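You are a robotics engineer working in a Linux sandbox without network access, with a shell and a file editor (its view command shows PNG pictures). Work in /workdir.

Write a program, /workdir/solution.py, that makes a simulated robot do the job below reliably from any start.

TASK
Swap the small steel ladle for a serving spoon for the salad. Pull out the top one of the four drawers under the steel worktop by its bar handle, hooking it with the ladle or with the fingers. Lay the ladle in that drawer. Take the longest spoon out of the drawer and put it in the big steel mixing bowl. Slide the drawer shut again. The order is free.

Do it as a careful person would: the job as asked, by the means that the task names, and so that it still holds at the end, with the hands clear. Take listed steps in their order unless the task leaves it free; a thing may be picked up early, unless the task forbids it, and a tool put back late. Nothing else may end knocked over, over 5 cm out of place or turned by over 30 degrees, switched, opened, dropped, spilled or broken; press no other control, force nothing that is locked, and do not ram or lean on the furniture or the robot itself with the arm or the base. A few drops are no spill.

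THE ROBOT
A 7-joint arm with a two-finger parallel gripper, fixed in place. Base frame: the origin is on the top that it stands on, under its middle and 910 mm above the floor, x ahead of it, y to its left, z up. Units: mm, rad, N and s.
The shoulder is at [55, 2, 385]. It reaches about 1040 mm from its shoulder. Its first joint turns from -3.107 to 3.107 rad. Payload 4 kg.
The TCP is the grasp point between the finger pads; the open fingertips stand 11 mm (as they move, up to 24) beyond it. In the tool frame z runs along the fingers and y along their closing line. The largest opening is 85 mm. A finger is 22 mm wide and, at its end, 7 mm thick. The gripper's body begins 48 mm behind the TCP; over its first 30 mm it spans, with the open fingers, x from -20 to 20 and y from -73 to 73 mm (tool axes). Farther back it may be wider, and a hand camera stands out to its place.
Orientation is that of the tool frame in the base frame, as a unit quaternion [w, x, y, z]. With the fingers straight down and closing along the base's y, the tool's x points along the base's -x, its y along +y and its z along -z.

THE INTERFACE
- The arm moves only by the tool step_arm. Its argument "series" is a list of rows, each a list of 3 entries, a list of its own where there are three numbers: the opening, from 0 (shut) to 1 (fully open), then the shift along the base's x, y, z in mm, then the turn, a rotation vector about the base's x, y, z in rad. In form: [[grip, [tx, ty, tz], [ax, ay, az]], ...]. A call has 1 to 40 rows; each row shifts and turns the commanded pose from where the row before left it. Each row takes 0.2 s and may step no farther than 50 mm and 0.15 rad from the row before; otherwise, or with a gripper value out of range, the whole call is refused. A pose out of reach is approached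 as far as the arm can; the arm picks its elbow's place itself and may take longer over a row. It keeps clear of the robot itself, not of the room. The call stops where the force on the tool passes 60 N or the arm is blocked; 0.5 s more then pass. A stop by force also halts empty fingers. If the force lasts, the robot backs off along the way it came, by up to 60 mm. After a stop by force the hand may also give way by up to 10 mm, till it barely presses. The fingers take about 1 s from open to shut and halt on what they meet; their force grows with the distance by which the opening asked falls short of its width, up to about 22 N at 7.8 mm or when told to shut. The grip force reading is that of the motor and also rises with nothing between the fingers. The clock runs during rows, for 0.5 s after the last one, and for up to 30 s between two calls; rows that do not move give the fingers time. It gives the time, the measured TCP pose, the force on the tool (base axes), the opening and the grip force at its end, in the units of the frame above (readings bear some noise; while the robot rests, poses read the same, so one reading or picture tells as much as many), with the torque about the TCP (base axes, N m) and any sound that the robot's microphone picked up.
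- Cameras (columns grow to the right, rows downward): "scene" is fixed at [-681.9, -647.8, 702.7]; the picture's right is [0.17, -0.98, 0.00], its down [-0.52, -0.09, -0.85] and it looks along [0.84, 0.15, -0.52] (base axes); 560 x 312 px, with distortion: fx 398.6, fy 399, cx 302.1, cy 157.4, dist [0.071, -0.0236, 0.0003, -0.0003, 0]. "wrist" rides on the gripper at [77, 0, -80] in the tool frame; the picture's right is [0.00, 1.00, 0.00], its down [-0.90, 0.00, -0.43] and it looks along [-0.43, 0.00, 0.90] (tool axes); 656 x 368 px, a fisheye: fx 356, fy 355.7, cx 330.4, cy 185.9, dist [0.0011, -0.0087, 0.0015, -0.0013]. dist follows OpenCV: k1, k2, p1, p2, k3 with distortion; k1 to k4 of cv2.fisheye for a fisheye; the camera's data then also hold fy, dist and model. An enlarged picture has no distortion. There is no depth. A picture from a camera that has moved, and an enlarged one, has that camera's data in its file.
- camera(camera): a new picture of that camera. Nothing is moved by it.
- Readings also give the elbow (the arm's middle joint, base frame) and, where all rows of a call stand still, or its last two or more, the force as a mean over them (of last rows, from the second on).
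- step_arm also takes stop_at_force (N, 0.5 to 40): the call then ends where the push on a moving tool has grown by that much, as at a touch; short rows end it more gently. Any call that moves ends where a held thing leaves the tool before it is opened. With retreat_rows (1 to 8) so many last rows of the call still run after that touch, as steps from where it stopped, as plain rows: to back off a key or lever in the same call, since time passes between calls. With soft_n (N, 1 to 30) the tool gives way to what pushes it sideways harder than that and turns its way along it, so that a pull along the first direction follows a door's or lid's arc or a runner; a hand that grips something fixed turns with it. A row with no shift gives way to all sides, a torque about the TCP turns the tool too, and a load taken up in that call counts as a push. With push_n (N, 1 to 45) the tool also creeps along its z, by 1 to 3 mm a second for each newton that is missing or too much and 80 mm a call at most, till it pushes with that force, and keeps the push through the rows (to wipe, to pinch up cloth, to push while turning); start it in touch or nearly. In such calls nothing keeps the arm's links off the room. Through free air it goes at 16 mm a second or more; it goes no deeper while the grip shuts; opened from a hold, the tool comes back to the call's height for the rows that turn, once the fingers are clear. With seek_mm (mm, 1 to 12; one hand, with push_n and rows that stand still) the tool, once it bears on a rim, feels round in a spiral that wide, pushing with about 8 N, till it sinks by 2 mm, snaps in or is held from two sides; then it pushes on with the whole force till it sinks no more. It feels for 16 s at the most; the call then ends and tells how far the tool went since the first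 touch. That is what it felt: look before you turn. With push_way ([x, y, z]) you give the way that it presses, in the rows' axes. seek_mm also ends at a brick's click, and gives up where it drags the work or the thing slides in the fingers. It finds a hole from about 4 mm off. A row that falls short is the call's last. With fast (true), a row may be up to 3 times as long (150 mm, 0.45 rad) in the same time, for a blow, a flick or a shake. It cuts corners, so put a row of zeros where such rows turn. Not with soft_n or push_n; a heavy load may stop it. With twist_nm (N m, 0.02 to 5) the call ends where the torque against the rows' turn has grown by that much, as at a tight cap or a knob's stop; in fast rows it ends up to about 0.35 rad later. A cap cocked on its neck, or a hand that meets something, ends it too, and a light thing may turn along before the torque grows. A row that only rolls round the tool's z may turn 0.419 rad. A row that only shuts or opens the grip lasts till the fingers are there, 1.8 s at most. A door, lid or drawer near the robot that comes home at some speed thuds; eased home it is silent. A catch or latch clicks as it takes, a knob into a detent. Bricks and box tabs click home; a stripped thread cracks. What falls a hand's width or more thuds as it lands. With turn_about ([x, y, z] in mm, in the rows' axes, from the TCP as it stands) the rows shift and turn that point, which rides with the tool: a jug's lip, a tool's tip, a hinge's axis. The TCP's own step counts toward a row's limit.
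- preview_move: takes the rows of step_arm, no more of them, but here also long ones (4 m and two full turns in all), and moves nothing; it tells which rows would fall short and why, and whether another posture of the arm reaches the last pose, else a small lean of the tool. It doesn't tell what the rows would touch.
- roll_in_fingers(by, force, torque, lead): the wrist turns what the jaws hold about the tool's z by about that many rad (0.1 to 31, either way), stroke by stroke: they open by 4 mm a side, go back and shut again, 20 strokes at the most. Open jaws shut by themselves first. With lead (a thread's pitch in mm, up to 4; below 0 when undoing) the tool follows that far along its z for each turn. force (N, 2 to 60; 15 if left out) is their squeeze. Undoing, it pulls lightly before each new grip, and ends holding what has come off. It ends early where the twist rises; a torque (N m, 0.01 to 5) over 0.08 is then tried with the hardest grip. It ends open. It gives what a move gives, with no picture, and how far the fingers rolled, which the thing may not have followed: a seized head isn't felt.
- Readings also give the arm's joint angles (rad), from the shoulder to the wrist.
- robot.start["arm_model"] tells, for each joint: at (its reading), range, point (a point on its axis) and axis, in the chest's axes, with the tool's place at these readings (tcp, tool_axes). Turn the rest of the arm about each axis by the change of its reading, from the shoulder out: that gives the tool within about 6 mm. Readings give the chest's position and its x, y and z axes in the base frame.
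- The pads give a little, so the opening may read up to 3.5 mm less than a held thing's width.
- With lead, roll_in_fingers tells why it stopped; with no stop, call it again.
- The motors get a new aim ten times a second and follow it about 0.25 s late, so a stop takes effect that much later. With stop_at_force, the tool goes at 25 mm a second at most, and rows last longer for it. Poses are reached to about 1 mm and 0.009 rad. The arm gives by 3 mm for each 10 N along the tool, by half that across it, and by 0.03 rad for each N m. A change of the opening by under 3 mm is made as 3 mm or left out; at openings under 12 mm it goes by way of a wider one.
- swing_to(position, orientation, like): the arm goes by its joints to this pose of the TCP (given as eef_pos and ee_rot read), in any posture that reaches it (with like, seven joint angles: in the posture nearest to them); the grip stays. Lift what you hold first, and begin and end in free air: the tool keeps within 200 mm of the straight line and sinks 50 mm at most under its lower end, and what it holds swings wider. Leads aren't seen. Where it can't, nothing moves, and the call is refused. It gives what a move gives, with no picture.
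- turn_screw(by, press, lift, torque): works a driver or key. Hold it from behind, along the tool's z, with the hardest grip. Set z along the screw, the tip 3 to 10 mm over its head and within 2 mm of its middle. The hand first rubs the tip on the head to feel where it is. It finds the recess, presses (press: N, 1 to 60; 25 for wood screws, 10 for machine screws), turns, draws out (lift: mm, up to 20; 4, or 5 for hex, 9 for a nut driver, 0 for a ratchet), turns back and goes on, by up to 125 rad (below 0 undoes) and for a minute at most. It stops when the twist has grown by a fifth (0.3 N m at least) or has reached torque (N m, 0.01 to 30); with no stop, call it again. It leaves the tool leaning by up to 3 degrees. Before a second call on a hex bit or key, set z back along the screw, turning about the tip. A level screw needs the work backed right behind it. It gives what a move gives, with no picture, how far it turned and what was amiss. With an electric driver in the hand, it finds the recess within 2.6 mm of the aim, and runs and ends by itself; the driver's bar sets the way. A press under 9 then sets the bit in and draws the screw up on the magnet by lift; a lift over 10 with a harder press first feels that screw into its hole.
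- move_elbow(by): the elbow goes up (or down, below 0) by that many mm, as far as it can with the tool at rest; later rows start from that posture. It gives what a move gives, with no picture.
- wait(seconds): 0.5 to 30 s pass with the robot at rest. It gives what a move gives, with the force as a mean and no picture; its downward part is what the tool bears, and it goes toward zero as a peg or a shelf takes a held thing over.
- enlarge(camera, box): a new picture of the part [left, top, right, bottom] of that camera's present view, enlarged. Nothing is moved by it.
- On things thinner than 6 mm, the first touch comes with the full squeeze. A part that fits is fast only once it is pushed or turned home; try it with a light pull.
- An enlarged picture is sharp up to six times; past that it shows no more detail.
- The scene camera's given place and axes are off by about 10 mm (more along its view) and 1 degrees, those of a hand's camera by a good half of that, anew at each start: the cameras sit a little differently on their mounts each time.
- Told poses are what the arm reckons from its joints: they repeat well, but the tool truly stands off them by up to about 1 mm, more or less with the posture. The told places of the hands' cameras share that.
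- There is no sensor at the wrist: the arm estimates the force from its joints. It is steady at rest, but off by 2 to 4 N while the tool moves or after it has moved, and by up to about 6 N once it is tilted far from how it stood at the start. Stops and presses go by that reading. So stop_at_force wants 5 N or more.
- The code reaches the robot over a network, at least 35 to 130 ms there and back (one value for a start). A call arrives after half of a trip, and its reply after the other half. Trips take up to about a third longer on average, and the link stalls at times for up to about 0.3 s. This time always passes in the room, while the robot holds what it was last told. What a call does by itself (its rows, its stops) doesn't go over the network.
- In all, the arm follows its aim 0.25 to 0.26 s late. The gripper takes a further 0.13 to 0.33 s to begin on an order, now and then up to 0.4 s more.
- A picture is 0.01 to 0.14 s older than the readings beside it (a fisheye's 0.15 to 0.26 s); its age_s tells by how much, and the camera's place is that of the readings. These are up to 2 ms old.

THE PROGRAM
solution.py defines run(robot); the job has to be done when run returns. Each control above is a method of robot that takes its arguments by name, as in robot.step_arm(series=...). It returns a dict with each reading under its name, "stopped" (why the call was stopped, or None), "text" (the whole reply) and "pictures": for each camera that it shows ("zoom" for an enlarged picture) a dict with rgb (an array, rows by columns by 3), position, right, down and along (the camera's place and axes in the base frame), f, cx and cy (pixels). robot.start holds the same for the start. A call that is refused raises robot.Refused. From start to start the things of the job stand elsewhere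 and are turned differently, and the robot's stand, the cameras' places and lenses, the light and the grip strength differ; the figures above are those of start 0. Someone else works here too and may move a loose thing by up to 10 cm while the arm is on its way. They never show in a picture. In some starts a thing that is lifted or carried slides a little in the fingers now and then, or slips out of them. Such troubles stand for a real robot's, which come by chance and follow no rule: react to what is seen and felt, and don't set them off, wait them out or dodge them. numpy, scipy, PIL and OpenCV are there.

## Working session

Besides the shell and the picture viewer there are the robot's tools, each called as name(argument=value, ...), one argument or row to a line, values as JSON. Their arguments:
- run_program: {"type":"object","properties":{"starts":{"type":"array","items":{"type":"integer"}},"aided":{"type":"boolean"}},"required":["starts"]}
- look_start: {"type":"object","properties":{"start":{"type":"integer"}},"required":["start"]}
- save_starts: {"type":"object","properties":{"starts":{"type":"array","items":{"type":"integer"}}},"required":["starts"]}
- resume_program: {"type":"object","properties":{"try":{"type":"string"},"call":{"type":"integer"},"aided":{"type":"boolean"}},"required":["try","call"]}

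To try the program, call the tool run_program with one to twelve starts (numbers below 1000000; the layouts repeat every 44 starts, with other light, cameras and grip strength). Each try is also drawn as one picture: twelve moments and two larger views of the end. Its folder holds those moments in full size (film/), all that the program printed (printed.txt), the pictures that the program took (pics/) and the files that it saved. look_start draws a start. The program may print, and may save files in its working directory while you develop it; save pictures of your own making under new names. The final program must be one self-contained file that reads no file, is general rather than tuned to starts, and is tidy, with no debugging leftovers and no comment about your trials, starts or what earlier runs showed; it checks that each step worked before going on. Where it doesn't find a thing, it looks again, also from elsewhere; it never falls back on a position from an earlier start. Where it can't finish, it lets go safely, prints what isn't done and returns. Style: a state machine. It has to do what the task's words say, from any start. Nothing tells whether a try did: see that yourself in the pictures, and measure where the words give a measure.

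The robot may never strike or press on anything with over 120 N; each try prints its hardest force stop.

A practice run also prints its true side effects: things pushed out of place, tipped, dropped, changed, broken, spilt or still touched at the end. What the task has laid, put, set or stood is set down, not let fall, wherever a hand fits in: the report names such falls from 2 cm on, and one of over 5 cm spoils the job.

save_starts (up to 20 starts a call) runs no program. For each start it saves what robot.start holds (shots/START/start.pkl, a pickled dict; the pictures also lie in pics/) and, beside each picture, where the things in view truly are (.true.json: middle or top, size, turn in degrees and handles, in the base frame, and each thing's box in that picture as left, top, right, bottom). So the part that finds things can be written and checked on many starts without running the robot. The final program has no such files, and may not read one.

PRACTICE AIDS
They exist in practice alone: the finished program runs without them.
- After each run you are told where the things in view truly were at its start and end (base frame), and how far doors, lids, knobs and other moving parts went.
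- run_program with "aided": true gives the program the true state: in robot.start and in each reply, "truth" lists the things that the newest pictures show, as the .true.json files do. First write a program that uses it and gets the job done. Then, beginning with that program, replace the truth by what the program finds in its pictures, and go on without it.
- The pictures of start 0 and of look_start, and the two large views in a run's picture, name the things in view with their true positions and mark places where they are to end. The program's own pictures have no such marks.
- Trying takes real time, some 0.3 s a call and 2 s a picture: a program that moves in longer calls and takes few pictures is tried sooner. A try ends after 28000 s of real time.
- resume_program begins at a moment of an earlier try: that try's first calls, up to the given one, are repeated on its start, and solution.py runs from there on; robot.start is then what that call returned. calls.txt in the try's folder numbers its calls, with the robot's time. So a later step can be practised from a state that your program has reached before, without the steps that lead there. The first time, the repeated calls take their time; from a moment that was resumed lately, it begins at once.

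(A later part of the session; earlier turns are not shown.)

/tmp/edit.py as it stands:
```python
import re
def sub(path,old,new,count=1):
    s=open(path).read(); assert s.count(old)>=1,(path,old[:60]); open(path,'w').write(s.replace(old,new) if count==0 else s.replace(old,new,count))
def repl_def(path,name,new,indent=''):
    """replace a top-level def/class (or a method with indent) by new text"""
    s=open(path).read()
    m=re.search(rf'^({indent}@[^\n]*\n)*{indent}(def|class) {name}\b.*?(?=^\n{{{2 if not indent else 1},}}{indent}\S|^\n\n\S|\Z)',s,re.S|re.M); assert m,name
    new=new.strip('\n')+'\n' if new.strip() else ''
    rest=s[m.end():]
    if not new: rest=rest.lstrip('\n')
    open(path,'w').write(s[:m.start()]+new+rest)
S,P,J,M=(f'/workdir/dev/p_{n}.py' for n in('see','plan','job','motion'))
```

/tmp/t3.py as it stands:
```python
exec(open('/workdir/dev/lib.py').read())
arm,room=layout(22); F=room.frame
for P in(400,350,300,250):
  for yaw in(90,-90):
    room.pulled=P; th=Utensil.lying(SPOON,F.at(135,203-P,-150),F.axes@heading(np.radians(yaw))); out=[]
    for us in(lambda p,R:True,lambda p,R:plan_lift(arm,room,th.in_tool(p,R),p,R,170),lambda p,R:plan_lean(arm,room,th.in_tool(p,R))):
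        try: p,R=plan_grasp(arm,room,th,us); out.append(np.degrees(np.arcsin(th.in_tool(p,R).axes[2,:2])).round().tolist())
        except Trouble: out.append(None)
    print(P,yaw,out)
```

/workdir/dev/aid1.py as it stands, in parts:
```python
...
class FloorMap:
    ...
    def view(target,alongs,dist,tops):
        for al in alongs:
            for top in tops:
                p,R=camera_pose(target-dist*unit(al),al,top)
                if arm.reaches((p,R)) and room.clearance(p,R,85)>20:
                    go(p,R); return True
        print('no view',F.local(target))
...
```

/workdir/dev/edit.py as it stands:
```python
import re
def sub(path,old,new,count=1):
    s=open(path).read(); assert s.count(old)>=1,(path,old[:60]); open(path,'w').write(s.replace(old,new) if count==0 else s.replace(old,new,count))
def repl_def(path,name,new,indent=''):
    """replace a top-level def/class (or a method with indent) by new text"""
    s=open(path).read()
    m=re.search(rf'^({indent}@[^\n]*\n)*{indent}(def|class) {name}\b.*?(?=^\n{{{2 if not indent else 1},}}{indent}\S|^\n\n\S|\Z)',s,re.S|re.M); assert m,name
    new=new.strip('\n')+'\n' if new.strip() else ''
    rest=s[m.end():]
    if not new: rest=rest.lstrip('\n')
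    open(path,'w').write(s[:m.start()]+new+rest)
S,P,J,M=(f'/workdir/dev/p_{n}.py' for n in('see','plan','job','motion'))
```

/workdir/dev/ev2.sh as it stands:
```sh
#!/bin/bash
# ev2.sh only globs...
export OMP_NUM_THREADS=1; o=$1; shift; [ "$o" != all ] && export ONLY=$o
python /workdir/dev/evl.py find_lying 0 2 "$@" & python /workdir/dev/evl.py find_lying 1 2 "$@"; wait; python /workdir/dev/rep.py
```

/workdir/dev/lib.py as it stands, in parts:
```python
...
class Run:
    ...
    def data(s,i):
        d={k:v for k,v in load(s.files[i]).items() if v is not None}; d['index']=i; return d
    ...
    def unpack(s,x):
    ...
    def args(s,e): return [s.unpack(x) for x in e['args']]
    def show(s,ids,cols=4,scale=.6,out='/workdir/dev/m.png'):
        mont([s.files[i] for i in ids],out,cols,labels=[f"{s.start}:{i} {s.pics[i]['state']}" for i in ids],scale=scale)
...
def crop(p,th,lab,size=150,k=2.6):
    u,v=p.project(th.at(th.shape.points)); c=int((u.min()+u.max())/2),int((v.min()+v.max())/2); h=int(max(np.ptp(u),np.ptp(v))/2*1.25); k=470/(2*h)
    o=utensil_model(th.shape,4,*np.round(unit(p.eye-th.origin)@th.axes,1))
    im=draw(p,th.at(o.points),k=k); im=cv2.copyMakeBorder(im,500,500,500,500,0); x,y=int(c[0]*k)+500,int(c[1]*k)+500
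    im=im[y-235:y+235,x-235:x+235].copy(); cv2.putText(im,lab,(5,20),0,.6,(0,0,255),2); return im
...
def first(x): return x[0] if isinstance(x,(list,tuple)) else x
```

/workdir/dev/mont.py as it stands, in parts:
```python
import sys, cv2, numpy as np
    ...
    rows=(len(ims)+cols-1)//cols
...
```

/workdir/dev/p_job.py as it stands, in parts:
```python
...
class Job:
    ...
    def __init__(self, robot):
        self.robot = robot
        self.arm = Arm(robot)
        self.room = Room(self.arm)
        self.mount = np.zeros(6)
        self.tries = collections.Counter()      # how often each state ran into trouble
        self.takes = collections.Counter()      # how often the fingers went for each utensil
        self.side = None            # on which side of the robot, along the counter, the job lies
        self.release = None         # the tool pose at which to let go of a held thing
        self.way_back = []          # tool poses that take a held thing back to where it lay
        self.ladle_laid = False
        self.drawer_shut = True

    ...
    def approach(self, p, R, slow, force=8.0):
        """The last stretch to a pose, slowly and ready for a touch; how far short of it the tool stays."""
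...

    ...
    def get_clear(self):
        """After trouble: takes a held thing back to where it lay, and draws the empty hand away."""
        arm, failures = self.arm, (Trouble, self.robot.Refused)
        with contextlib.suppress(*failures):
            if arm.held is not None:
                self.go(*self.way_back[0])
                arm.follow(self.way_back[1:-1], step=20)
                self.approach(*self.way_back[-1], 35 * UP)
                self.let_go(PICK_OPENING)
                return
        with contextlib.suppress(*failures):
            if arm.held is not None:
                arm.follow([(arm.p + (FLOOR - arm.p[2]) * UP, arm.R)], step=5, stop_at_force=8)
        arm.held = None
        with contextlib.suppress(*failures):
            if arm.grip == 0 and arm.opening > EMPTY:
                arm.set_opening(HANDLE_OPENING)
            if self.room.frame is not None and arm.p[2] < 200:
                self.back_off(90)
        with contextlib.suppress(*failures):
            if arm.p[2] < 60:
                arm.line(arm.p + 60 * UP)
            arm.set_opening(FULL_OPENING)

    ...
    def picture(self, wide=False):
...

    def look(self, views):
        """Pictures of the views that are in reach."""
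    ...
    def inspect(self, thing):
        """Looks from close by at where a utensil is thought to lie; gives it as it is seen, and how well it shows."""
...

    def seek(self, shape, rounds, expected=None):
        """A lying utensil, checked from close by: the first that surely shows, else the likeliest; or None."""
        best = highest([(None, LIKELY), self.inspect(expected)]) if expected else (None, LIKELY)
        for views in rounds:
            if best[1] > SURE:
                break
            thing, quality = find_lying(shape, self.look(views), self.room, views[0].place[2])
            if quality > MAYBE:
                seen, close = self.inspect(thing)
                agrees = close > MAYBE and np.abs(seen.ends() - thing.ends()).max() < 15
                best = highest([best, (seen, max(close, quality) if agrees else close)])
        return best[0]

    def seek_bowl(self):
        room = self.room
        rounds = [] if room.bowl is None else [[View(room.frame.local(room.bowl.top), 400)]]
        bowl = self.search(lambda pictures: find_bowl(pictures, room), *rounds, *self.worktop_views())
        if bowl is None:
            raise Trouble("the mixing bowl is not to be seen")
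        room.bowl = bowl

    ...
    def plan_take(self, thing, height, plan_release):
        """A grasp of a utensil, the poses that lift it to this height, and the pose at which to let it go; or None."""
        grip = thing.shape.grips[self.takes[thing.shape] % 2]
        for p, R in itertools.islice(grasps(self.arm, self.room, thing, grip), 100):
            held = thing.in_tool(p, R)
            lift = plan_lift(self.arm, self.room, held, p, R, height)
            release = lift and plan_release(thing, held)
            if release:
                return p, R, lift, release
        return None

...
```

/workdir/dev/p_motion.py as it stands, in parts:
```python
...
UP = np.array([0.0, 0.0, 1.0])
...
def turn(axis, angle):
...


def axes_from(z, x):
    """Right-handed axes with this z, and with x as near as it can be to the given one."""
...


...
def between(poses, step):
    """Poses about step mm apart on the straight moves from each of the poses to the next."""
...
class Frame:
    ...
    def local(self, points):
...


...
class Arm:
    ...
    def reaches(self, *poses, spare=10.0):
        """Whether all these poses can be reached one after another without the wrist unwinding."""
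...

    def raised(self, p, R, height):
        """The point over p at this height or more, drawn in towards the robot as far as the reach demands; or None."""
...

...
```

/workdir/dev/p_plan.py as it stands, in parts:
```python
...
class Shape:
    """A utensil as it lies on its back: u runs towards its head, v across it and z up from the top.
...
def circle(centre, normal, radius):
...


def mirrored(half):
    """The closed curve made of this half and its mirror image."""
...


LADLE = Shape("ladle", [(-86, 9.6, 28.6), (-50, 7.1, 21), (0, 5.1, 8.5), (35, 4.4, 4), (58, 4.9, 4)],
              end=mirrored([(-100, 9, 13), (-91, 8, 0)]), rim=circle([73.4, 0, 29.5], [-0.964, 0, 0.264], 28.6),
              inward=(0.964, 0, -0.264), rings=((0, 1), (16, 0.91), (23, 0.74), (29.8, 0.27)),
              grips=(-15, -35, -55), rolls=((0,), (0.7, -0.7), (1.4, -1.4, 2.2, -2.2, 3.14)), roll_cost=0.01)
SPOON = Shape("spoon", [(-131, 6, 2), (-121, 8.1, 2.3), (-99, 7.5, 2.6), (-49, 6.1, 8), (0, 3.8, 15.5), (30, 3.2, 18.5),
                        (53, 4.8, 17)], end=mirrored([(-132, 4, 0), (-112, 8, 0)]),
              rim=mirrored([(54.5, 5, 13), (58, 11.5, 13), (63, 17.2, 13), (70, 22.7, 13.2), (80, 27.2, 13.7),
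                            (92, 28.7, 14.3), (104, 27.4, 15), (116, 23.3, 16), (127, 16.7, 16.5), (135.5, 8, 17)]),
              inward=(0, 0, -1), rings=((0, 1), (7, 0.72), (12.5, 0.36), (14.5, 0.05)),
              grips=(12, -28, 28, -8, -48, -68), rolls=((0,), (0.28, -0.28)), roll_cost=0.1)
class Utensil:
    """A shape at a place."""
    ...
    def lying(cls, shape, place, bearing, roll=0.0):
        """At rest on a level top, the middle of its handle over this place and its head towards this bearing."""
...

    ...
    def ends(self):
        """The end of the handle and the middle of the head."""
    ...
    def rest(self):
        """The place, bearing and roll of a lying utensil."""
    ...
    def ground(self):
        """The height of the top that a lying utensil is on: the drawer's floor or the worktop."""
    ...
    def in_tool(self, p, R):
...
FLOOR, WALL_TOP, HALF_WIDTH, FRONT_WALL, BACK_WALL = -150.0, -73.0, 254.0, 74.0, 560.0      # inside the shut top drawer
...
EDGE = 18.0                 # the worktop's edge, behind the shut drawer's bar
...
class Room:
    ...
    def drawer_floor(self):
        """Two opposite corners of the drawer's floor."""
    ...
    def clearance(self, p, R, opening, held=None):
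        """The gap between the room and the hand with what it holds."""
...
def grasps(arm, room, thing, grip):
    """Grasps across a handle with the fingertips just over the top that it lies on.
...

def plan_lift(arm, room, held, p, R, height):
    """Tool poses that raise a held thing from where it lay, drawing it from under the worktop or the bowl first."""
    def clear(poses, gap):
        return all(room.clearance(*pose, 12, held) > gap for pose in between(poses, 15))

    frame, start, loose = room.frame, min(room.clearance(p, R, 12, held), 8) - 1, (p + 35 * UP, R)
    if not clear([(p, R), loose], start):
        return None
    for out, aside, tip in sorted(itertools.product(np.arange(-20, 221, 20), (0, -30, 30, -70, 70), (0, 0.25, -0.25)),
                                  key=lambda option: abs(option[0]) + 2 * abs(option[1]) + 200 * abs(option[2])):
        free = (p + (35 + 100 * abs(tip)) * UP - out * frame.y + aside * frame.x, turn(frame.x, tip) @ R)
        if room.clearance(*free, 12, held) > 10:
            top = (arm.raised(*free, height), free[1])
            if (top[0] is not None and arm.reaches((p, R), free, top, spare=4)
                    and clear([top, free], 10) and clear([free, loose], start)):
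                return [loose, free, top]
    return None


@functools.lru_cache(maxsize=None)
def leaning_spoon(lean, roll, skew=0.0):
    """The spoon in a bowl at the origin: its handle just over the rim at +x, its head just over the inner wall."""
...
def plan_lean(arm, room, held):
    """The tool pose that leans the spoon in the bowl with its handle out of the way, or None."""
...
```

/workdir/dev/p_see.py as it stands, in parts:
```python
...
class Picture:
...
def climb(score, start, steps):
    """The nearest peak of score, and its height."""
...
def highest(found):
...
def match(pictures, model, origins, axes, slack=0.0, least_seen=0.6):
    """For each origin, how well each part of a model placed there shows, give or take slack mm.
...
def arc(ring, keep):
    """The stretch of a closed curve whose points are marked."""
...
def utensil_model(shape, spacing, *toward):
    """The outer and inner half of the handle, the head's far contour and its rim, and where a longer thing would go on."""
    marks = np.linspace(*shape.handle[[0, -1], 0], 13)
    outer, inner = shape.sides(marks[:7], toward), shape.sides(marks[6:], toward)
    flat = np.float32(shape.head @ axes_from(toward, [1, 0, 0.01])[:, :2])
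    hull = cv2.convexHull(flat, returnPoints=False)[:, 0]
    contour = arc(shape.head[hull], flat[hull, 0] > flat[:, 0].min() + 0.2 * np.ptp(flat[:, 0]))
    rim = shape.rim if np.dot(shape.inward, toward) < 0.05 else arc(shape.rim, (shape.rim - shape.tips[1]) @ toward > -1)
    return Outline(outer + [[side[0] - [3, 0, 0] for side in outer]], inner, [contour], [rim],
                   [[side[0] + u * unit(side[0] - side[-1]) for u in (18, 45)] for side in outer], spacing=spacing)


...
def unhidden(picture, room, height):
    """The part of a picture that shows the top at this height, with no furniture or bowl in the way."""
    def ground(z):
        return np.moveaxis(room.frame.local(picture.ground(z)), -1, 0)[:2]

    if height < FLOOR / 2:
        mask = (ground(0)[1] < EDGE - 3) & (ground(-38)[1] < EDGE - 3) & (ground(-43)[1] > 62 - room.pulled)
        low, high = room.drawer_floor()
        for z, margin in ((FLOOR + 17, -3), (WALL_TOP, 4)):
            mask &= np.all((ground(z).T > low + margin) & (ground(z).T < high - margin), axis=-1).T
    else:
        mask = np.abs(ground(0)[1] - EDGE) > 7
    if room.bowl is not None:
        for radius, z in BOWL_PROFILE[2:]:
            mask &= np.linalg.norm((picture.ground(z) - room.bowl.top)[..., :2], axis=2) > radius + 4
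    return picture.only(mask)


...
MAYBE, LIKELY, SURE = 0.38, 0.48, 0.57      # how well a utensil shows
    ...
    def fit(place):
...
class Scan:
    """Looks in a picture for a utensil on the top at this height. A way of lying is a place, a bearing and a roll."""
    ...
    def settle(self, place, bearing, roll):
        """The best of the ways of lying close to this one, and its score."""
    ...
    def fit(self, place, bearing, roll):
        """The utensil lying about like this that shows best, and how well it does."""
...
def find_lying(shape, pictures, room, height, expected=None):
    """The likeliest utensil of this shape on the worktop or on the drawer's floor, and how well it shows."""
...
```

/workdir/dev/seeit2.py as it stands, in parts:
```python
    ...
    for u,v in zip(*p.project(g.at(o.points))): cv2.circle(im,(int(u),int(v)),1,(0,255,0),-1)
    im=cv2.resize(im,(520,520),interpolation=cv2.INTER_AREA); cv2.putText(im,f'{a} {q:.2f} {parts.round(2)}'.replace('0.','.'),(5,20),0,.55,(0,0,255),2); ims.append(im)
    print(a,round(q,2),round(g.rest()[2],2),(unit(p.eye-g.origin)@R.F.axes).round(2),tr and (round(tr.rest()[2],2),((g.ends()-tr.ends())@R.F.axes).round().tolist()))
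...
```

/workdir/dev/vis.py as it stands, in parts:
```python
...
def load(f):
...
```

```bash
cd /workdir/dev; export OMP_NUM_THREADS=1; cat > t1.py <<'E'
exec(open('/workdir/dev/lib.py').read())
out=collections.Counter()
for d in sorted(glob.glob('/workdir/runs/0[12]*/finds.pkl')):
    F=pickle.load(open(d,'rb'))['finds']; seen=set()
    for e in F:
        if e['name']=='find_lying' and 'true' in e:
            t=e['true']; t=t[1][0] if t[0]=='list' else t
            if t[0]=='thing':
                roll=round(float(np.arctan2(*t[3][2,1:])),1)
                seen.add((t[1],abs(roll)))
    for s in seen:
        out[s]+=1
        if s[1]>.5: print(d.split('/')[3],s,end='; ')
print(sorted(out.items()))
E
timeout 500 python t1.py; cat truth.py
```

```text
021_start100 ('ladle', 1.0); 021_start104 ('ladle', 0.7); 021_start104 ('ladle', 1.0); 021_start93 ('ladle', 0.6); 021_start99 ('ladle', 0.7); 021_start99 ('ladle', 1.6); 022_start108 ('ladle', 1.0); 022_start117 ('ladle', 0.7); 022_start119 ('ladle', 1.6); 022_start119 ('ladle', 0.6); 022_start120 ('ladle', 2.8); 024_start137 ('ladle', 1.0); 024_start161 ('spoon', 3.1); 024_start161 ('ladle', 1.0); 024_start164 ('ladle', 0.6); 025_start132 ('ladle', 0.6); 025_start141 ('ladle', 0.7); 025_start141 ('ladle', 1.6); 025_start153 ('ladle', 0.6); 025_start172 ('ladle', 1.6); 025_start172 ('ladle', 0.7); 025_start172 ('ladle', 0.9); 025_start173 ('ladle', 0.7); 025_start181 ('ladle', 1.0); 026_start176 ('ladle', 0.6); 026_start179 ('ladle', 1.6); 026_start179 ('ladle', 0.9); 026_start205 ('ladle', 1.0); 026_start206 ('ladle', 1.6); 026_start206 ('ladle', 0.9); 026_start269 ('ladle', 0.7); [(('ladle', 0.0), 60), (('ladle', 0.1), 7), (('ladle', 0.6), 6), (('ladle', 0.7), 7), (('ladle', 0.9), 3), (('ladle', 1.0), 7), (('ladle',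 1.6), 6), (('ladle', 2.8), 1), (('spoon', 0.0), 52), (('spoon', 0.1), 6), (('spoon', 0.2), 5), (('spoon', 0.3), 3), (('spoon', 3.1), 1)]

def true_thing(shape,t):
    """best guess of the 6-dof pose from a truth entry"""
    yaw,tilt=np.radians(t['yaw']),np.radians(t['tilt']); c=np.array([0,0,29.7 if shape is LADLE else 10.7]); opts=[]
    ground=FLOOR if t['centre'][2]<-80 else 0.
    for s in(1,-1):
        th=Utensil.lying(shape,np.array([0,0,ground]),yaw,s*tilt); th.origin=th.origin+(np.array(t['centre'])-th.at(c))*[1,1,0]
        h=t.get('handles'); opts.append((np.linalg.norm((th.at([-38,0,19])-h[0])[:2]) if h and shape is LADLE else 0,th))
    th=min(opts,key=lambda o:o[0])[1]
    return th if abs(th.at(c)[2]-t['centre'][2])<12 else None
```

```bash
cd /workdir/dev; export OMP_NUM_THREADS=1; python - <<'E'
exec(open('edit.py').read())
sub(P,"roll_cost=0.01)","roll_cost=0.02)")
repl_def(P,'plan_lift','''
def plan_lift(arm, room, held, p, R, height):
    """Tool poses that raise a held thing from where it lay, drawing it from under the worktop or the bowl first."""
    def clear(poses, gap):
        return all(room.clearance(*pose, 12, held) > gap for pose in between(poses, 15))

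    frame, start = room.frame, min(room.clearance(p, R, 12, held), 8) - 1
    slanting = ((p + 35 * UP - out * frame.y, R) for out in (0, 15, 30))
    loose = next((pose for pose in slanting if clear([(p, R), pose], start)), None)
    if loose is None:
        return None
    for out, aside, tip in sorted(itertools.product(np.arange(-20, 221, 20), (0, -30, 30, -70, 70), (0, 0.25, -0.25)),
                                  key=lambda option: abs(option[0]) + 2 * abs(option[1]) + 200 * abs(option[2])):
        free = (loose[0] + 100 * abs(tip) * UP - out * frame.y + aside * frame.x, turn(frame.x, tip) @ R)
        if room.clearance(*free, 12, held) > 10:
            top = (arm.raised(*free, height), free[1])
            if (top[0] is not None and arm.reaches((p, R), free, top, spare=4)
                    and clear([top, free], 10) and clear([free, loose], start)):
                return [loose, free, top]
    return None
''')
repl_def(J,'seek','''
    def seek(self, shape, rounds, expected=None):
        """A lying utensil, checked from close by: the first that surely shows, else the likeliest; or None.

        Once a search has missed it, it may show less well.
        """
        best = (None, LIKELY - 0.05 * (self.missed is shape))
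        if expected is not None:
            best = highest([best, self.inspect(expected)])
        for views in rounds:
            if best[1] > SURE:
                break
            thing, quality = find_lying(shape, self.look(views), self.room, views[0].place[2])
            if quality > MAYBE:
                seen, close = self.inspect(thing)
                agrees = close > MAYBE and np.abs(seen.ends() - thing.ends()).max() < 15
                best = highest([best, (seen, max(close, quality) if agrees else close)])
        self.missed = shape if best[0] is None else None
        return best[0]
''',indent='    ')
sub(J,"""        self.side = None  ""","""        self.missed = None          # the shape that the last search did not find
        self.side = None  """)
sub(J,"""                self.approach(*self.way_back[-1], 35 * UP)""","""                self.approach(*self.way_back[-1], self.way_back[-2][0] - self.way_back[-1][0])""")
E
grep -n "way_back" p_job.py; timeout 280 python t1.py >/dev/null; cat > t1.py <<'E'
exec(open('/workdir/dev/lib.py').read())
for r,ids in (('start269',(14,15,16)),('start225',(14,15))):
  R=Run(r)
  for i in ids:
    e=R.finds[i]; R.mount=e['mount']; A=R.args(e); room=A[2]; arm=R.arm; th=first(R.unpack(e['got']))
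    F=room.frame; print(r,i,'ends',F.local(th.ends()).round().tolist())
    for p,Rr in itertools.islice(grasps(arm,room,th,12),3):
        held=th.in_tool(p,Rr); lift=plan_lift(arm,room,held,p,Rr,170); lean=plan_lean(arm,room,held)
        print('   ',((p+12*Rr[:,2]-th.origin)@th.axes).round(),(Rr[:,2]@th.axes).round(2),lift and [((q-p)@F.axes).round().tolist() for q,_ in lift],bool(lean))
E
timeout 280 python t1.py
```

```text
41:        self.way_back = []          # tool poses that take a held thing back to where it lay
98:                self.go(*self.way_back[0])
99:                arm.follow(self.way_back[1:-1], step=20)
100:                self.approach(*self.way_back[-1], self.way_back[-2][0] - self.way_back[-1][0])
272:        arm.held, self.way_back = thing.in_tool(p, R), lift[::-1] + [(p, R)]
start269 14 ends [[-118.0, -34.0, -146.0], [71.0, 89.0, -135.0]]
start269 15 ends [[-83.0, -67.0, -148.0], [79.0, 90.0, -135.0]]
    [-31.  -0.  16.] [ 0.53  0.   -0.85] [[-0.0, -30.0, 35.0], [-0.0, -130.0, 35.0], [-0.0, -130.0, 294.0]] True
    [-10.  -0.  16.] [ 0.7   0.   -0.72] [[-0.0, -30.0, 35.0], [-0.0, -130.0, 35.0], [-0.0, -130.0, 295.0]] True
    [-32.  -0.  16.] [ 0.59  0.   -0.81] [[-0.0, -15.0, 35.0], [0.0, -135.0, 35.0], [0.0, -135.0, 294.0]] True
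start269 16 ends [[-49.0, -107.0, -146.0], [87.0, 73.0, -135.0]]
    [-48.   1.  12.] [ 0.01 -0.27 -0.96] [[0.0, 0.0, 35.0], [0.0, -120.0, 35.0], [0.0, -120.0, 295.0]] False
    [-29.   1.  14.] [ 0.22 -0.26 -0.94] [[0.0, 0.0, 35.0], [0.0, -120.0, 35.0], [0.0, -120.0, 294.0]] True
    [-48.   1.  12.] [ 0.08 -0.27 -0.96] [[0.0, 0.0, 35.0], [0.0, -120.0, 35.0], [0.0, -120.0, 294.0]] False
start225 14 ends [[-122.0, -29.0, -147.0], [73.0, 86.0, -135.0]]
start225 15 ends [[-92.0, -73.0, -147.0], [71.0, 84.0, -135.0]]
    [-30.  -0.  16.] [ 0.47  0.06 -0.88] [[0.0, -30.0, 35.0], [0.0, -130.0, 35.0], [0.0, -130.0, 293.0]] True
    [-10.  -0.  16.] [ 0.65  0.06 -0.76] [[0.0, -30.0, 35.0], [0.0, -130.0, 35.0], [0.0, -130.0, 295.0]] True
    [-31.  -0.  16.] [ 0.53  0.06 -0.84] [[-0.0, -15.0, 35.0], [0.0, -115.0, 35.0], [0.0, -115.0, 294.0]] True
```

```bash
cd /workdir/dev; time ./ev2.sh ladle '022_start1[012]*' '025*' '026*'
```

```text
ladle far good 74 [0.45 0.5  0.55 0.63 0.72] err [ 2.7  6.  11.4] bad 20
   low [('109', 32, 0.45), ('153', 4, 0.49), ('153', 23, 0.5), ('141', 24, 0.5), ('205', 21, 0.5)]
   bad [('109', 39, 0.45, 13, -0.3, [145, 47]), ('120', 51, 0.43, 26, -0.0, [176, 147]), ('120', 58, 0.41, 27, 0.1, [177, 149]), ('119', 23, 0.4, None, 0.4, [-51, -259]), ('109', 34, 0.38, None, 0.9, [69, 286]), ('120', 55, 0.38, None, -1.4, [-184, -104]), ('120', 32, 0.38, None, 0.0, [-41, -153]), ('120', 37, 0.37, None, -1.4, [-183, -104]), ('109', 31, 0.37, None, 0.6, [344, -25])]
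   second [0.39, 0.39, 0.41, 0.41, 0.42, 0.44, 0.48, 0.48]
ladle close good 80 [0.43 0.51 0.62 0.7  0.73] err [ 2.3  4.5 11.3] bad 6
   low [('120', 65, 0.43), ('117', 43, 0.48), ('120', 56, 0.48), ('179', 23, 0.5), ('206', 23, 0.51)]
   bad [('115', 20, 0.67, 28, 3.1, [200, 132]), ('121', 24, 0.51, 13, 0.0, [33, -267]), ('186', 67, 0.51, 29, -3.1, [182, -135]), ('123', 21, 0.39, 172, 1.4, [121, -298]), ('114', 21, 0.36, 36, -1.8, [2, -64]), ('108', 32, 0.3, 181, 0.1, [62, -213])]
4.718073644902971
real	7m39.353s
user	14m28.643s
sys	0m7.854s
```

```bash
cd /workdir/dev; export OMP_NUM_THREADS=1; cat > t1.py <<'E'
exec(open('/workdir/dev/lib.py').read())
ims=[]
for a in sys.argv[1:]:
    r,i=a.split(':'); R=Run('start'+r); e=R.finds[int(i)]; R.mount=e['mount']; A=R.args(e); tr=first(R.unpack(e['true']))
    sc=Scan(A[0],A[1][0],A[2],A[3]); pl,b,ro=tr.rest(); pl[2]=A[3]
    for roll in (ro,3.14):
        g,q=sc.fit(*sc.settle(pl,b,roll)[0]); parts=match([sc.picture],functools.partial(utensil_model,g.shape,7.),g.origin,g.axes,1.)[0]
        ims.append(crop(A[1][0],g,f'{a} {q:.2f} {parts.round(2)}'.replace('0.','.')))
while len(ims)%3: ims.append(ims[0]*0)
cv2.imwrite('/workdir/dev/m.png',np.vstack([np.hstack(ims[i:i+3]) for i in range(0,len(ims),3)]))
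E
timeout 280 python t1.py 115:20 186:67 269:74
```

```text
(no output)
```

View /workdir/dev/m.png

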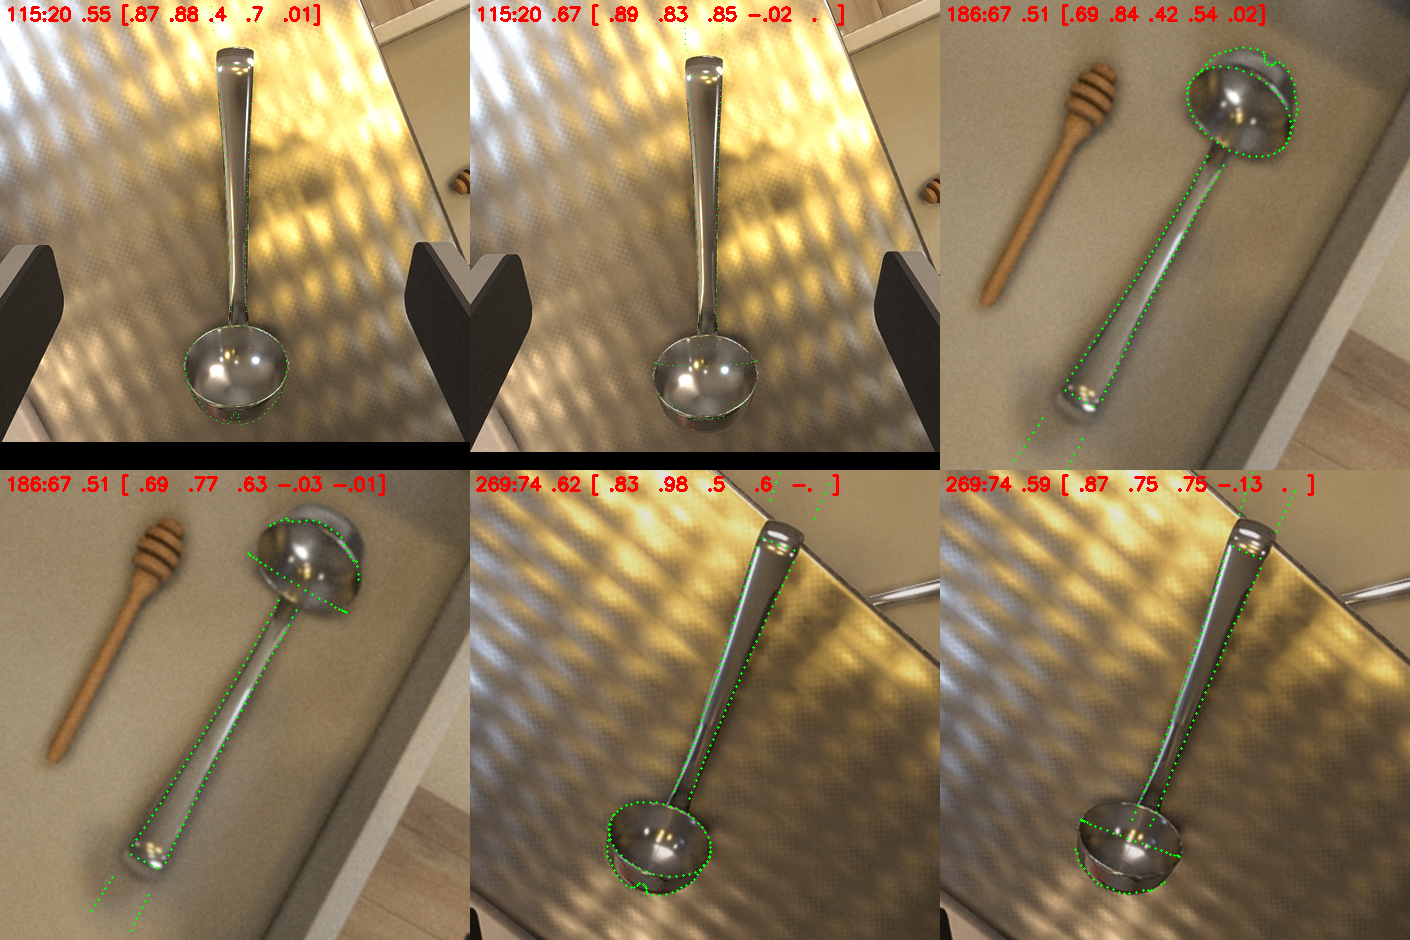

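```bash
cd /workdir/dev; export OMP_NUM_THREADS=1; python - <<'E'
exec(open('edit.py').read())
sub(S,"""    flat = np.float32(shape.head @ axes_from(toward, [1, 0, 0.01])[:, :2])
    hull = cv2.convexHull(flat, returnPoints=False)[:, 0]
    contour = arc(shape.head[hull], flat[hull, 0] > flat[:, 0].min() + 0.2 * np.ptp(flat[:, 0]))
""","""    view = axes_from(toward, [1, 0, 0.01])
    flat = np.float32(shape.head @ view[:, :2])
    hull = shape.head[cv2.convexHull(flat, returnPoints=False)[:, 0]] @ view
    hull[:, 2] = hull[:, 2].mean()
    contour = arc(hull, hull[:, 0] > hull[:, 0].min() + 0.2 * np.ptp(hull[:, 0])) @ view.T
""")
E
timeout 280 python t1.py 115:20 186:67 269:74;  ./ev2.sh spoon '024*' '025*' '026*'
```

```text
spoon far good 35 [0.44 0.45 0.56 0.63 0.69] err [ 3.2  6.7 10.2] bad 12
   low [('177', 20, 0.44), ('269', 23, 0.45), ('177', 14, 0.45), ('186', 14, 0.48), ('225', 12, 0.48)]
   bad [('132', 19, 0.44, None, 0.5, [334, 293]), ('132', 15, 0.38, 540, -0.5, [60, 136]), ('132', 18, 0.32, None, -0.5, [296, 294]), ('269', 27, 0.31, None, -0.2, [261, 294]), ('186', 43, 0.27, None, 0.2, [238, 292]), ('186', 18, 0.26, None, -0.1, [237, 293]), ('132', 14, 0.25, 559, 0.4, [232, -9]), ('269', 30, 0.25, None, 0.0, [242, 292]), ('132', 27, 0.24, 386, -0.0, [-131, -90])]
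   second [0.34, 0.35, 0.35, 0.35, 0.35, 0.36, 0.36, 0.39]
spoon close good 45 [0.49 0.53 0.59 0.64 0.7 ] err [4.2 6.2 8.5] bad 5
   low [('211', 13, 0.49), ('132', 13, 0.5), ('176', 13, 0.53), ('209', 13, 0.53), ('177', 23, 0.54)]
   bad [('269', 14, 0.58, 13, -0.1, [-12, 30]), ('132', 16, 0.38, 489, 0.3, [123, 133]), ('269', 16, 0.38, 302, 0.3, [122, 112]), ('186', 42, 0.29, None, 0.2, [201, 348]), ('269', 29, 0.25, None, 0.1, [235, 283])]
2.7108773447803616
```

View /workdir/dev/m.png

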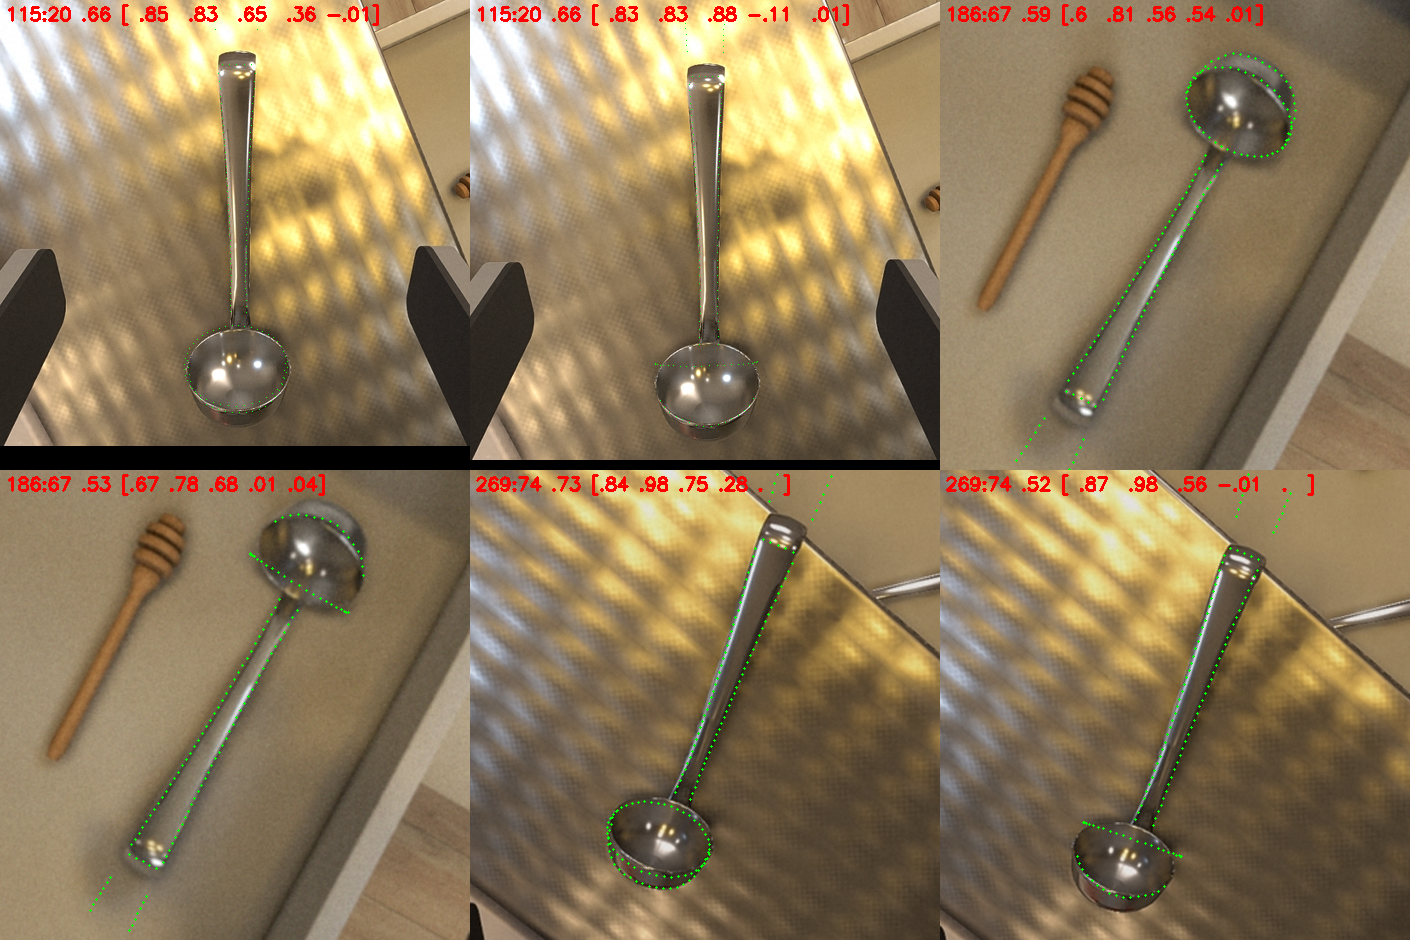

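```bash
cd /workdir/dev; export OMP_NUM_THREADS=1; python - <<'E'
exec(open('edit.py').read())
sub(S,"""        mask = (ground(0)[1] < EDGE - 3) & (ground(-38)[1] < EDGE - 3) & (ground(-43)[1] > 62 - room.pulled)
        low, high = room.drawer_floor()
""","""        low, high = room.drawer_floor()
        mask = ((ground(0)[1] < EDGE - 3) & (ground(-38)[1] < EDGE - 3) & (ground(-43)[1] > 62 - room.pulled)
                & (ground(FLOOR)[1] < high[1] - 7))
""")
E
cat > t2.py <<'E'
exec(open('/workdir/dev/lib.py').read())
obs=[]
for d in sorted(glob.glob('/workdir/runs/02[56]*')):
    R=Run(os.path.basename(d)); n=0
    for i,e in enumerate(R.finds):
        if e['name']=='find_lying' and len(e['args'])==5 and e['args'][0][1]=='ladle' and n<2:
            tr=first(R.unpack(e['true']))
            if tr is None: continue
            R.mount=e['mount']; A=R.args(e); sc=Scan(LADLE,A[1][0],A[2],A[3]); pl,b,ro=tr.rest(); pl[2]=A[3]
            g,q=sc.fit(*sc.settle(pl,b,ro)[0])
            if q>.5: sc.picture.texture=sc.picture.sharpness=None; sc.picture.data['rgb']=None; obs.append([sc.picture,g]); n+=1
print(len(obs))
def shape(x):
    tilt=x[3]; inward=np.array([np.cos(tilt),0,-np.sin(tilt)])
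    return Shape('ladle',LADLE.handle,end=mirrored([(-100, 9, 13), (-91, 8, 0)]),rim=circle([x[0],0,x[1]],-inward,x[2]),inward=inward,
      rings=((0,1),(x[4]*.4,x[5]),(x[4]*.7,x[6]),(x[4]*.9,x[7]),(x[4],x[8])),grips=(),rolls=(),roll_cost=0)
def parts(p,sh,g,slack=1.): return match([p],functools.partial(utensil_model.__wrapped__,sh,5.),g.origin,g.axes,slack)[0]
x=np.array([73.4,29.5,28.6,.267,29.8,.93,.79,.47,.27])
for it in range(3):
    sh=shape(x)
    for o in obs:
        pl,b,ro=o[1].rest(); pl[2]=o[1].ground()
        f=lambda y:Utensil.lying(LADLE,pl+[y[0],y[1],0],b+y[2],ro+y[3])
        m=functools.partial(utensil_model,sh,5.)
        y,q=climb(lambda y:match([o[0]],m,f(y).origin,f(y).axes,1.)[0,:4].mean(),np.zeros(4),[1,1,.01,.05]); o[1]=f(y)
    print(np.mean([parts(p,sh,g) for p,g in obs],0).round(3),flush=True)
    def sc(x):
        sh=shape(x); return np.mean([parts(p,sh,g)[2:4].mean() for p,g in obs])
    x,q=climb(sc,x,[1,1,.7,.03,1.5,.03,.03,.05,.08]); print(x.round(2),q,flush=True)
E
timeout 560 python t2.py
```

```text
48
[0.832 0.891 0.586 0.491 0.012]
[72.66 29.39 28.58  0.27 32.02  0.94  0.83  0.52  0.18] 0.6073804497718811
[0.828 0.89  0.727 0.597 0.013]
[72.41 29.08 28.52  0.28 32.16  0.95  0.83  0.57  0.18] 0.6793472170829773
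[0.828 0.89  0.759 0.615 0.012]
[72.29 29.27 28.49  0.28 32.25  0.96  0.84  0.57  0.18] 0.687254011631012
```

```bash
cd /workdir/dev; export OMP_NUM_THREADS=1; python - <<'E'
exec(open('edit.py').read())
sub(P,"""rim=circle([73.4, 0, 29.5], [-0.964, 0, 0.264], 28.6),
              inward=(0.964, 0, -0.264), rings=((0, 1), (16, 0.91), (23, 0.74), (29.8, 0.27)),""",
"""rim=circle([72.3, 0, 29.4], [-0.961, 0, 0.276], 28.5),
              inward=(0.961, 0, -0.276), rings=((0, 1), (13, 0.96), (22.6, 0.84), (29, 0.57), (32.3, 0.18)),""")
s=open('t2.py').read()
s=s.replace("=='ladle'","=='spoon'").replace('Scan(LADLE','Scan(SPOON').replace('lying(LADLE','lying(SPOON').replace("q>.5:","q>.45:").replace('02[56]*','02[2456]*')
a=s.index('def shape(x)'); b=s.index('def parts')
s=s[:a]+'''H=SPOON.rim[:10].copy()
def shape(x):
    h=H.copy(); t=(h[:,0]-95)/40; h[:,0]+=x[0]+x[1]*t; h[:,1]*=1+x[2]+x[3]*t+x[4]*t*t; h[:,2]+=x[5]+x[6]*t
    shape.h=h
    return Shape('spoon',SPOON.handle,end=mirrored([(-132, 4, 0), (-112, 8, 0)]),rim=mirrored(h),inward=(0,0,-1),
      rings=((0,1),(7,x[7]),(12.5,x[8]),(14.5,.05)),grips=(),rolls=(),roll_cost=0)
'''+s[b:]
s=s.replace("x=np.array([73.4,29.5,28.6,.267,29.8,.93,.79,.47,.27])","x=np.array([0,0,0,0,0,0,0,.72,.36])").replace("[1,1,.7,.03,1.5,.03,.03,.05,.08]","[1,1,.03,.03,.03,1,1,.05,.05]")
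s+="shape(x); print(shape.h.round(1).tolist())\n"
open('t3.py','w').write(s)
E
timeout 560 python t3.py
```

```text
49
[ 0.8    0.785  0.607  0.509 -0.066]
[ 0.32 -0.48  0.02 -0.03  0.01  0.27 -0.84  0.7   0.4 ] 0.5716162919998169
[ 0.801  0.785  0.626  0.53  -0.068]
[ 0.33 -0.58  0.02 -0.04  0.02  0.44 -1.01  0.7   0.43] 0.578947901725769
[ 0.801  0.786  0.627  0.532 -0.068]
[ 0.33 -0.58  0.02 -0.04  0.02  0.44 -1.01  0.69  0.46] 0.5797061920166016
[[55.4, 5.4, 14.5], [58.9, 12.3, 14.4], [63.8, 18.3, 14.2], [70.7, 23.8, 14.3], [80.5, 28.2, 14.5], [92.4, 29.3, 14.8], [104.2, 27.7, 15.2], [116.0, 23.3, 15.9], [126.9, 16.6, 16.1], [135.2, 8.0, 16.4]]
```

```bash
cd /workdir/dev; export OMP_NUM_THREADS=1; python - <<'E'
exec(open('edit.py').read())
sub(P,"""[(54.5, 5, 13), (58, 11.5, 13), (63, 17.2, 13), (70, 22.7, 13.2), (80, 27.2, 13.7),
                            (92, 28.7, 14.3), (104, 27.4, 15), (116, 23.3, 16), (127, 16.7, 16.5), (135.5, 8, 17)]""",
"""[(55.4, 5.4, 14.5), (59, 12.3, 14.4), (63.8, 18.3, 14.2), (70.7, 23.8, 14.3), (80.5, 28.2, 14.5),
                            (92.4, 29.3, 14.8), (104, 27.7, 15.2), (116, 23.3, 15.9), (127, 16.6, 16.1), (135.2, 8, 16.4)]""")
sub(P,"rings=((0, 1), (7, 0.72), (12.5, 0.36), (14.5, 0.05))","rings=((0, 1), (7, 0.7), (12.5, 0.42), (15, 0.05))")
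E
./ev2.sh spoon '024*' '025*' '026*'; ./ev2.sh ladle '025*' '026*' '022_start115'
```

```text
spoon far good 35 [0.44 0.45 0.56 0.63 0.69] err [2.8 6.8 8.8] bad 12
   low [('177', 20, 0.44), ('177', 14, 0.44), ('269', 23, 0.45), ('225', 12, 0.48), ('269', 21, 0.5)]
   bad [('132', 19, 0.46, None, -0.4, [144, 293]), ('269', 27, 0.33, None, 0.0, [94, 94]), ('132', 18, 0.3, None, -0.4, [296, 293]), ('132', 15, 0.28, 565, -0.3, [108, 134]), ('186', 18, 0.26, None, -0.0, [240, 294]), ('186', 43, 0.25, None, -0.0, [376, 304]), ('132', 27, 0.25, 386, -0.0, [-131, -90]), ('269', 30, 0.24, None, -0.2, [267, 291]), ('132', 14, 0.24, 383, 0.0, [-131, -94])]
   second [0.34, 0.34, 0.35, 0.35, 0.35, 0.35, 0.36, 0.38]
spoon close good 47 [0.38 0.53 0.62 0.66 0.72] err [3.8 6.5 9.1] bad 3
   low [('269', 16, 0.38), ('132', 13, 0.52), ('177', 23, 0.53), ('176', 13, 0.54), ('211', 13, 0.54)]
   bad [('186', 42, 0.28, None, 0.0, [205, 351]), ('269', 29, 0.24, None, 0.0, [235, 284]), ('132', 16, 0.09, 341, -0.0, [-6, 45])]
2.5059794494786214
ladle far good 35 [0.49 0.5  0.56 0.63 0.73] err [3.2 7.3 8.2] bad 1
   low [('186', 69, 0.49), ('153', 25, 0.5), ('153', 23, 0.5), ('153', 4, 0.51), ('141', 26, 0.51)]
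   bad [('206', 24, 0.45, 12, 1.0, [93, -288])]
   second [0.37, 0.39, 0.39, 0.39, 0.39, 0.4, 0.42, 0.45]
ladle close good 56 [0.52 0.54 0.7  0.74 0.79] err [2.5 4.8 9.9] bad 3
   low [('172', 23, 0.52), ('205', 20, 0.53), ('179', 23, 0.54), ('153', 22, 0.54), ('206', 23, 0.59)]
   bad [('115', 20, 0.66, 28, 3.1, [204, 130]), ('172', 21, 0.62, 21, -2.4, [192, 144]), ('141', 23, 0.5, 281, -0.2, [38, -175])]
3.426010847091675
```

```bash
cd /workdir/dev; export OMP_NUM_THREADS=1; timeout 500 python seeit2.py 141:23 172:21 206:24 153:25 153:4 172:23
```

```text
141:23 0.5 -0.22 [-0.51  0.05  0.86] (np.float64(-1.64), [[207.0, -190.0, 20.0], [173.0, 122.0, 2.0]])
172:21 0.62 -2.43 [0.02 0.02 1.  ] (np.float64(-0.7), [[-2.0, 2.0, -21.0], [1.0, 3.0, -2.0]])
206:24 0.45 0.97 [0.02 0.21 0.98] (np.float64(1.55), [[-3.0, 10.0, 12.0], [-2.0, -4.0, -1.0]])
153:25 0.5 0.74 [-0.1  -0.42  0.9 ] (np.float64(0.61), [[7.0, -4.0, -1.0], [6.0, 1.0, 1.0]])
153:4 0.51 0.11 [-0.28  0.13  0.95] (np.float64(0.0), [[7.0, 3.0, 1.0], [6.0, -1.0, 0.0]])
172:23 0.52 1.4 [0.12 0.   0.99] (np.float64(1.55), [[1.0, 6.0, 2.0], [-6.0, 5.0, -2.0]])
```

View /workdir/dev/m.png

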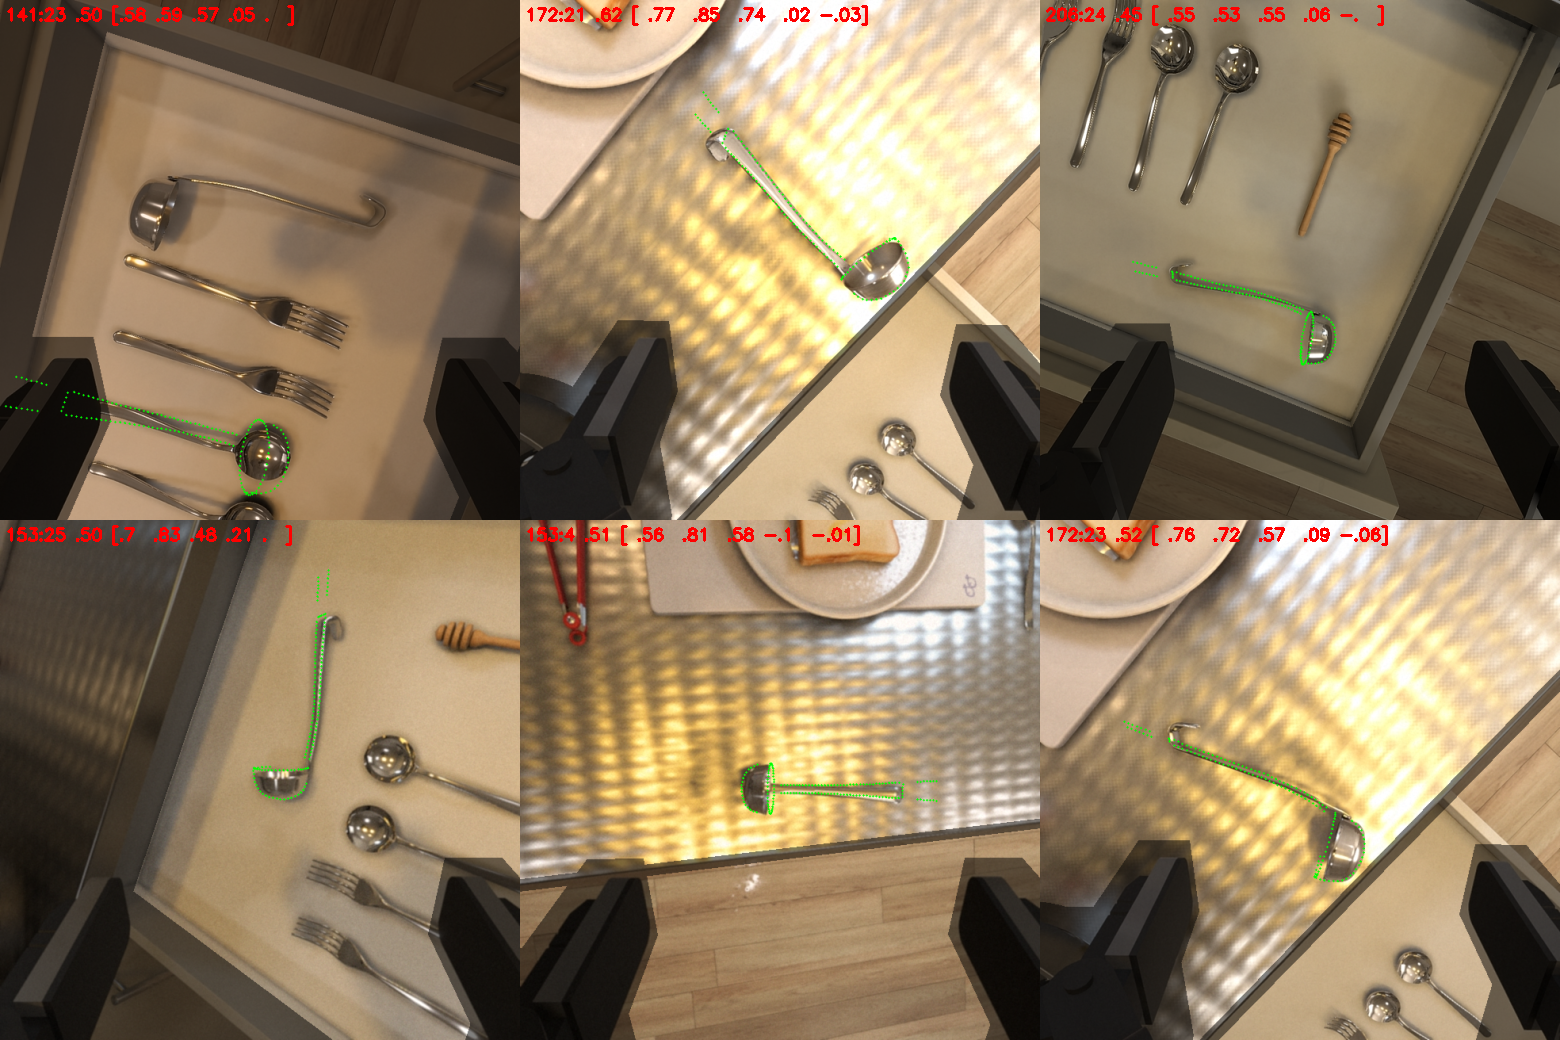

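```bash
cd /workdir/dev; export OMP_NUM_THREADS=1; cat > t2.py <<'E'
exec(open('/workdir/dev/lib.py').read())
obs=[]
for d in sorted(glob.glob('/workdir/runs/02[12456]*')):
    R=Run(os.path.basename(d)); n=collections.Counter()
    for i,e in enumerate(R.finds):
        if e['name']=='find_lying' and e['args'][0][1]=='ladle' and 'true' in e:
            tr=first(R.unpack(e['true']))
            if tr is None: continue
            pl,b,ro=tr.rest(); key=(round(abs(ro),1),len(e['args'])==5)
            if n[key]>=(3 if abs(ro)>.3 else (d[-1] in '147')): continue
            R.mount=e['mount']; A=R.args(e); pl[2]=A[3]; best=None
            for pic in A[1]:
                sc=Scan(LADLE,pic,A[2],A[3]); g,q=sc.fit(*sc.settle(pl,b,ro)[0])
                if q>.4 and np.abs(g.ends()-tr.ends()).max()<15:
                    sc.picture.texture=sc.picture.sharpness=None; sc.picture.data['rgb']=None; sc.picture.fields={0:sc.picture.fields[0]}
                    obs.append([sc.picture,g.rest()[0]*[1,1,0]+[0,0,A[3]],g.rest()[1],ro]); n[key]+=1; break
print(len(obs),collections.Counter(round(abs(o[3]),1) for o in obs))
pickle.dump([(vars(o[0]),)+tuple(o[1:]) for o in obs],open('/tmp/obs.pkl','wb'))
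E
timeout 560 python t2.py; ls -la /tmp/obs.pkl
```

```text
104 Counter({np.float64(0.0): 40, np.float64(1.0): 15, np.float64(1.6): 14, np.float64(0.6): 13, np.float64(0.7): 10, np.float64(0.9): 5, np.float64(0.1): 4, np.float64(2.8): 3})
-rw-r--r-- 1 agent agent 537149104 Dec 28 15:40 /tmp/obs.pkl
```

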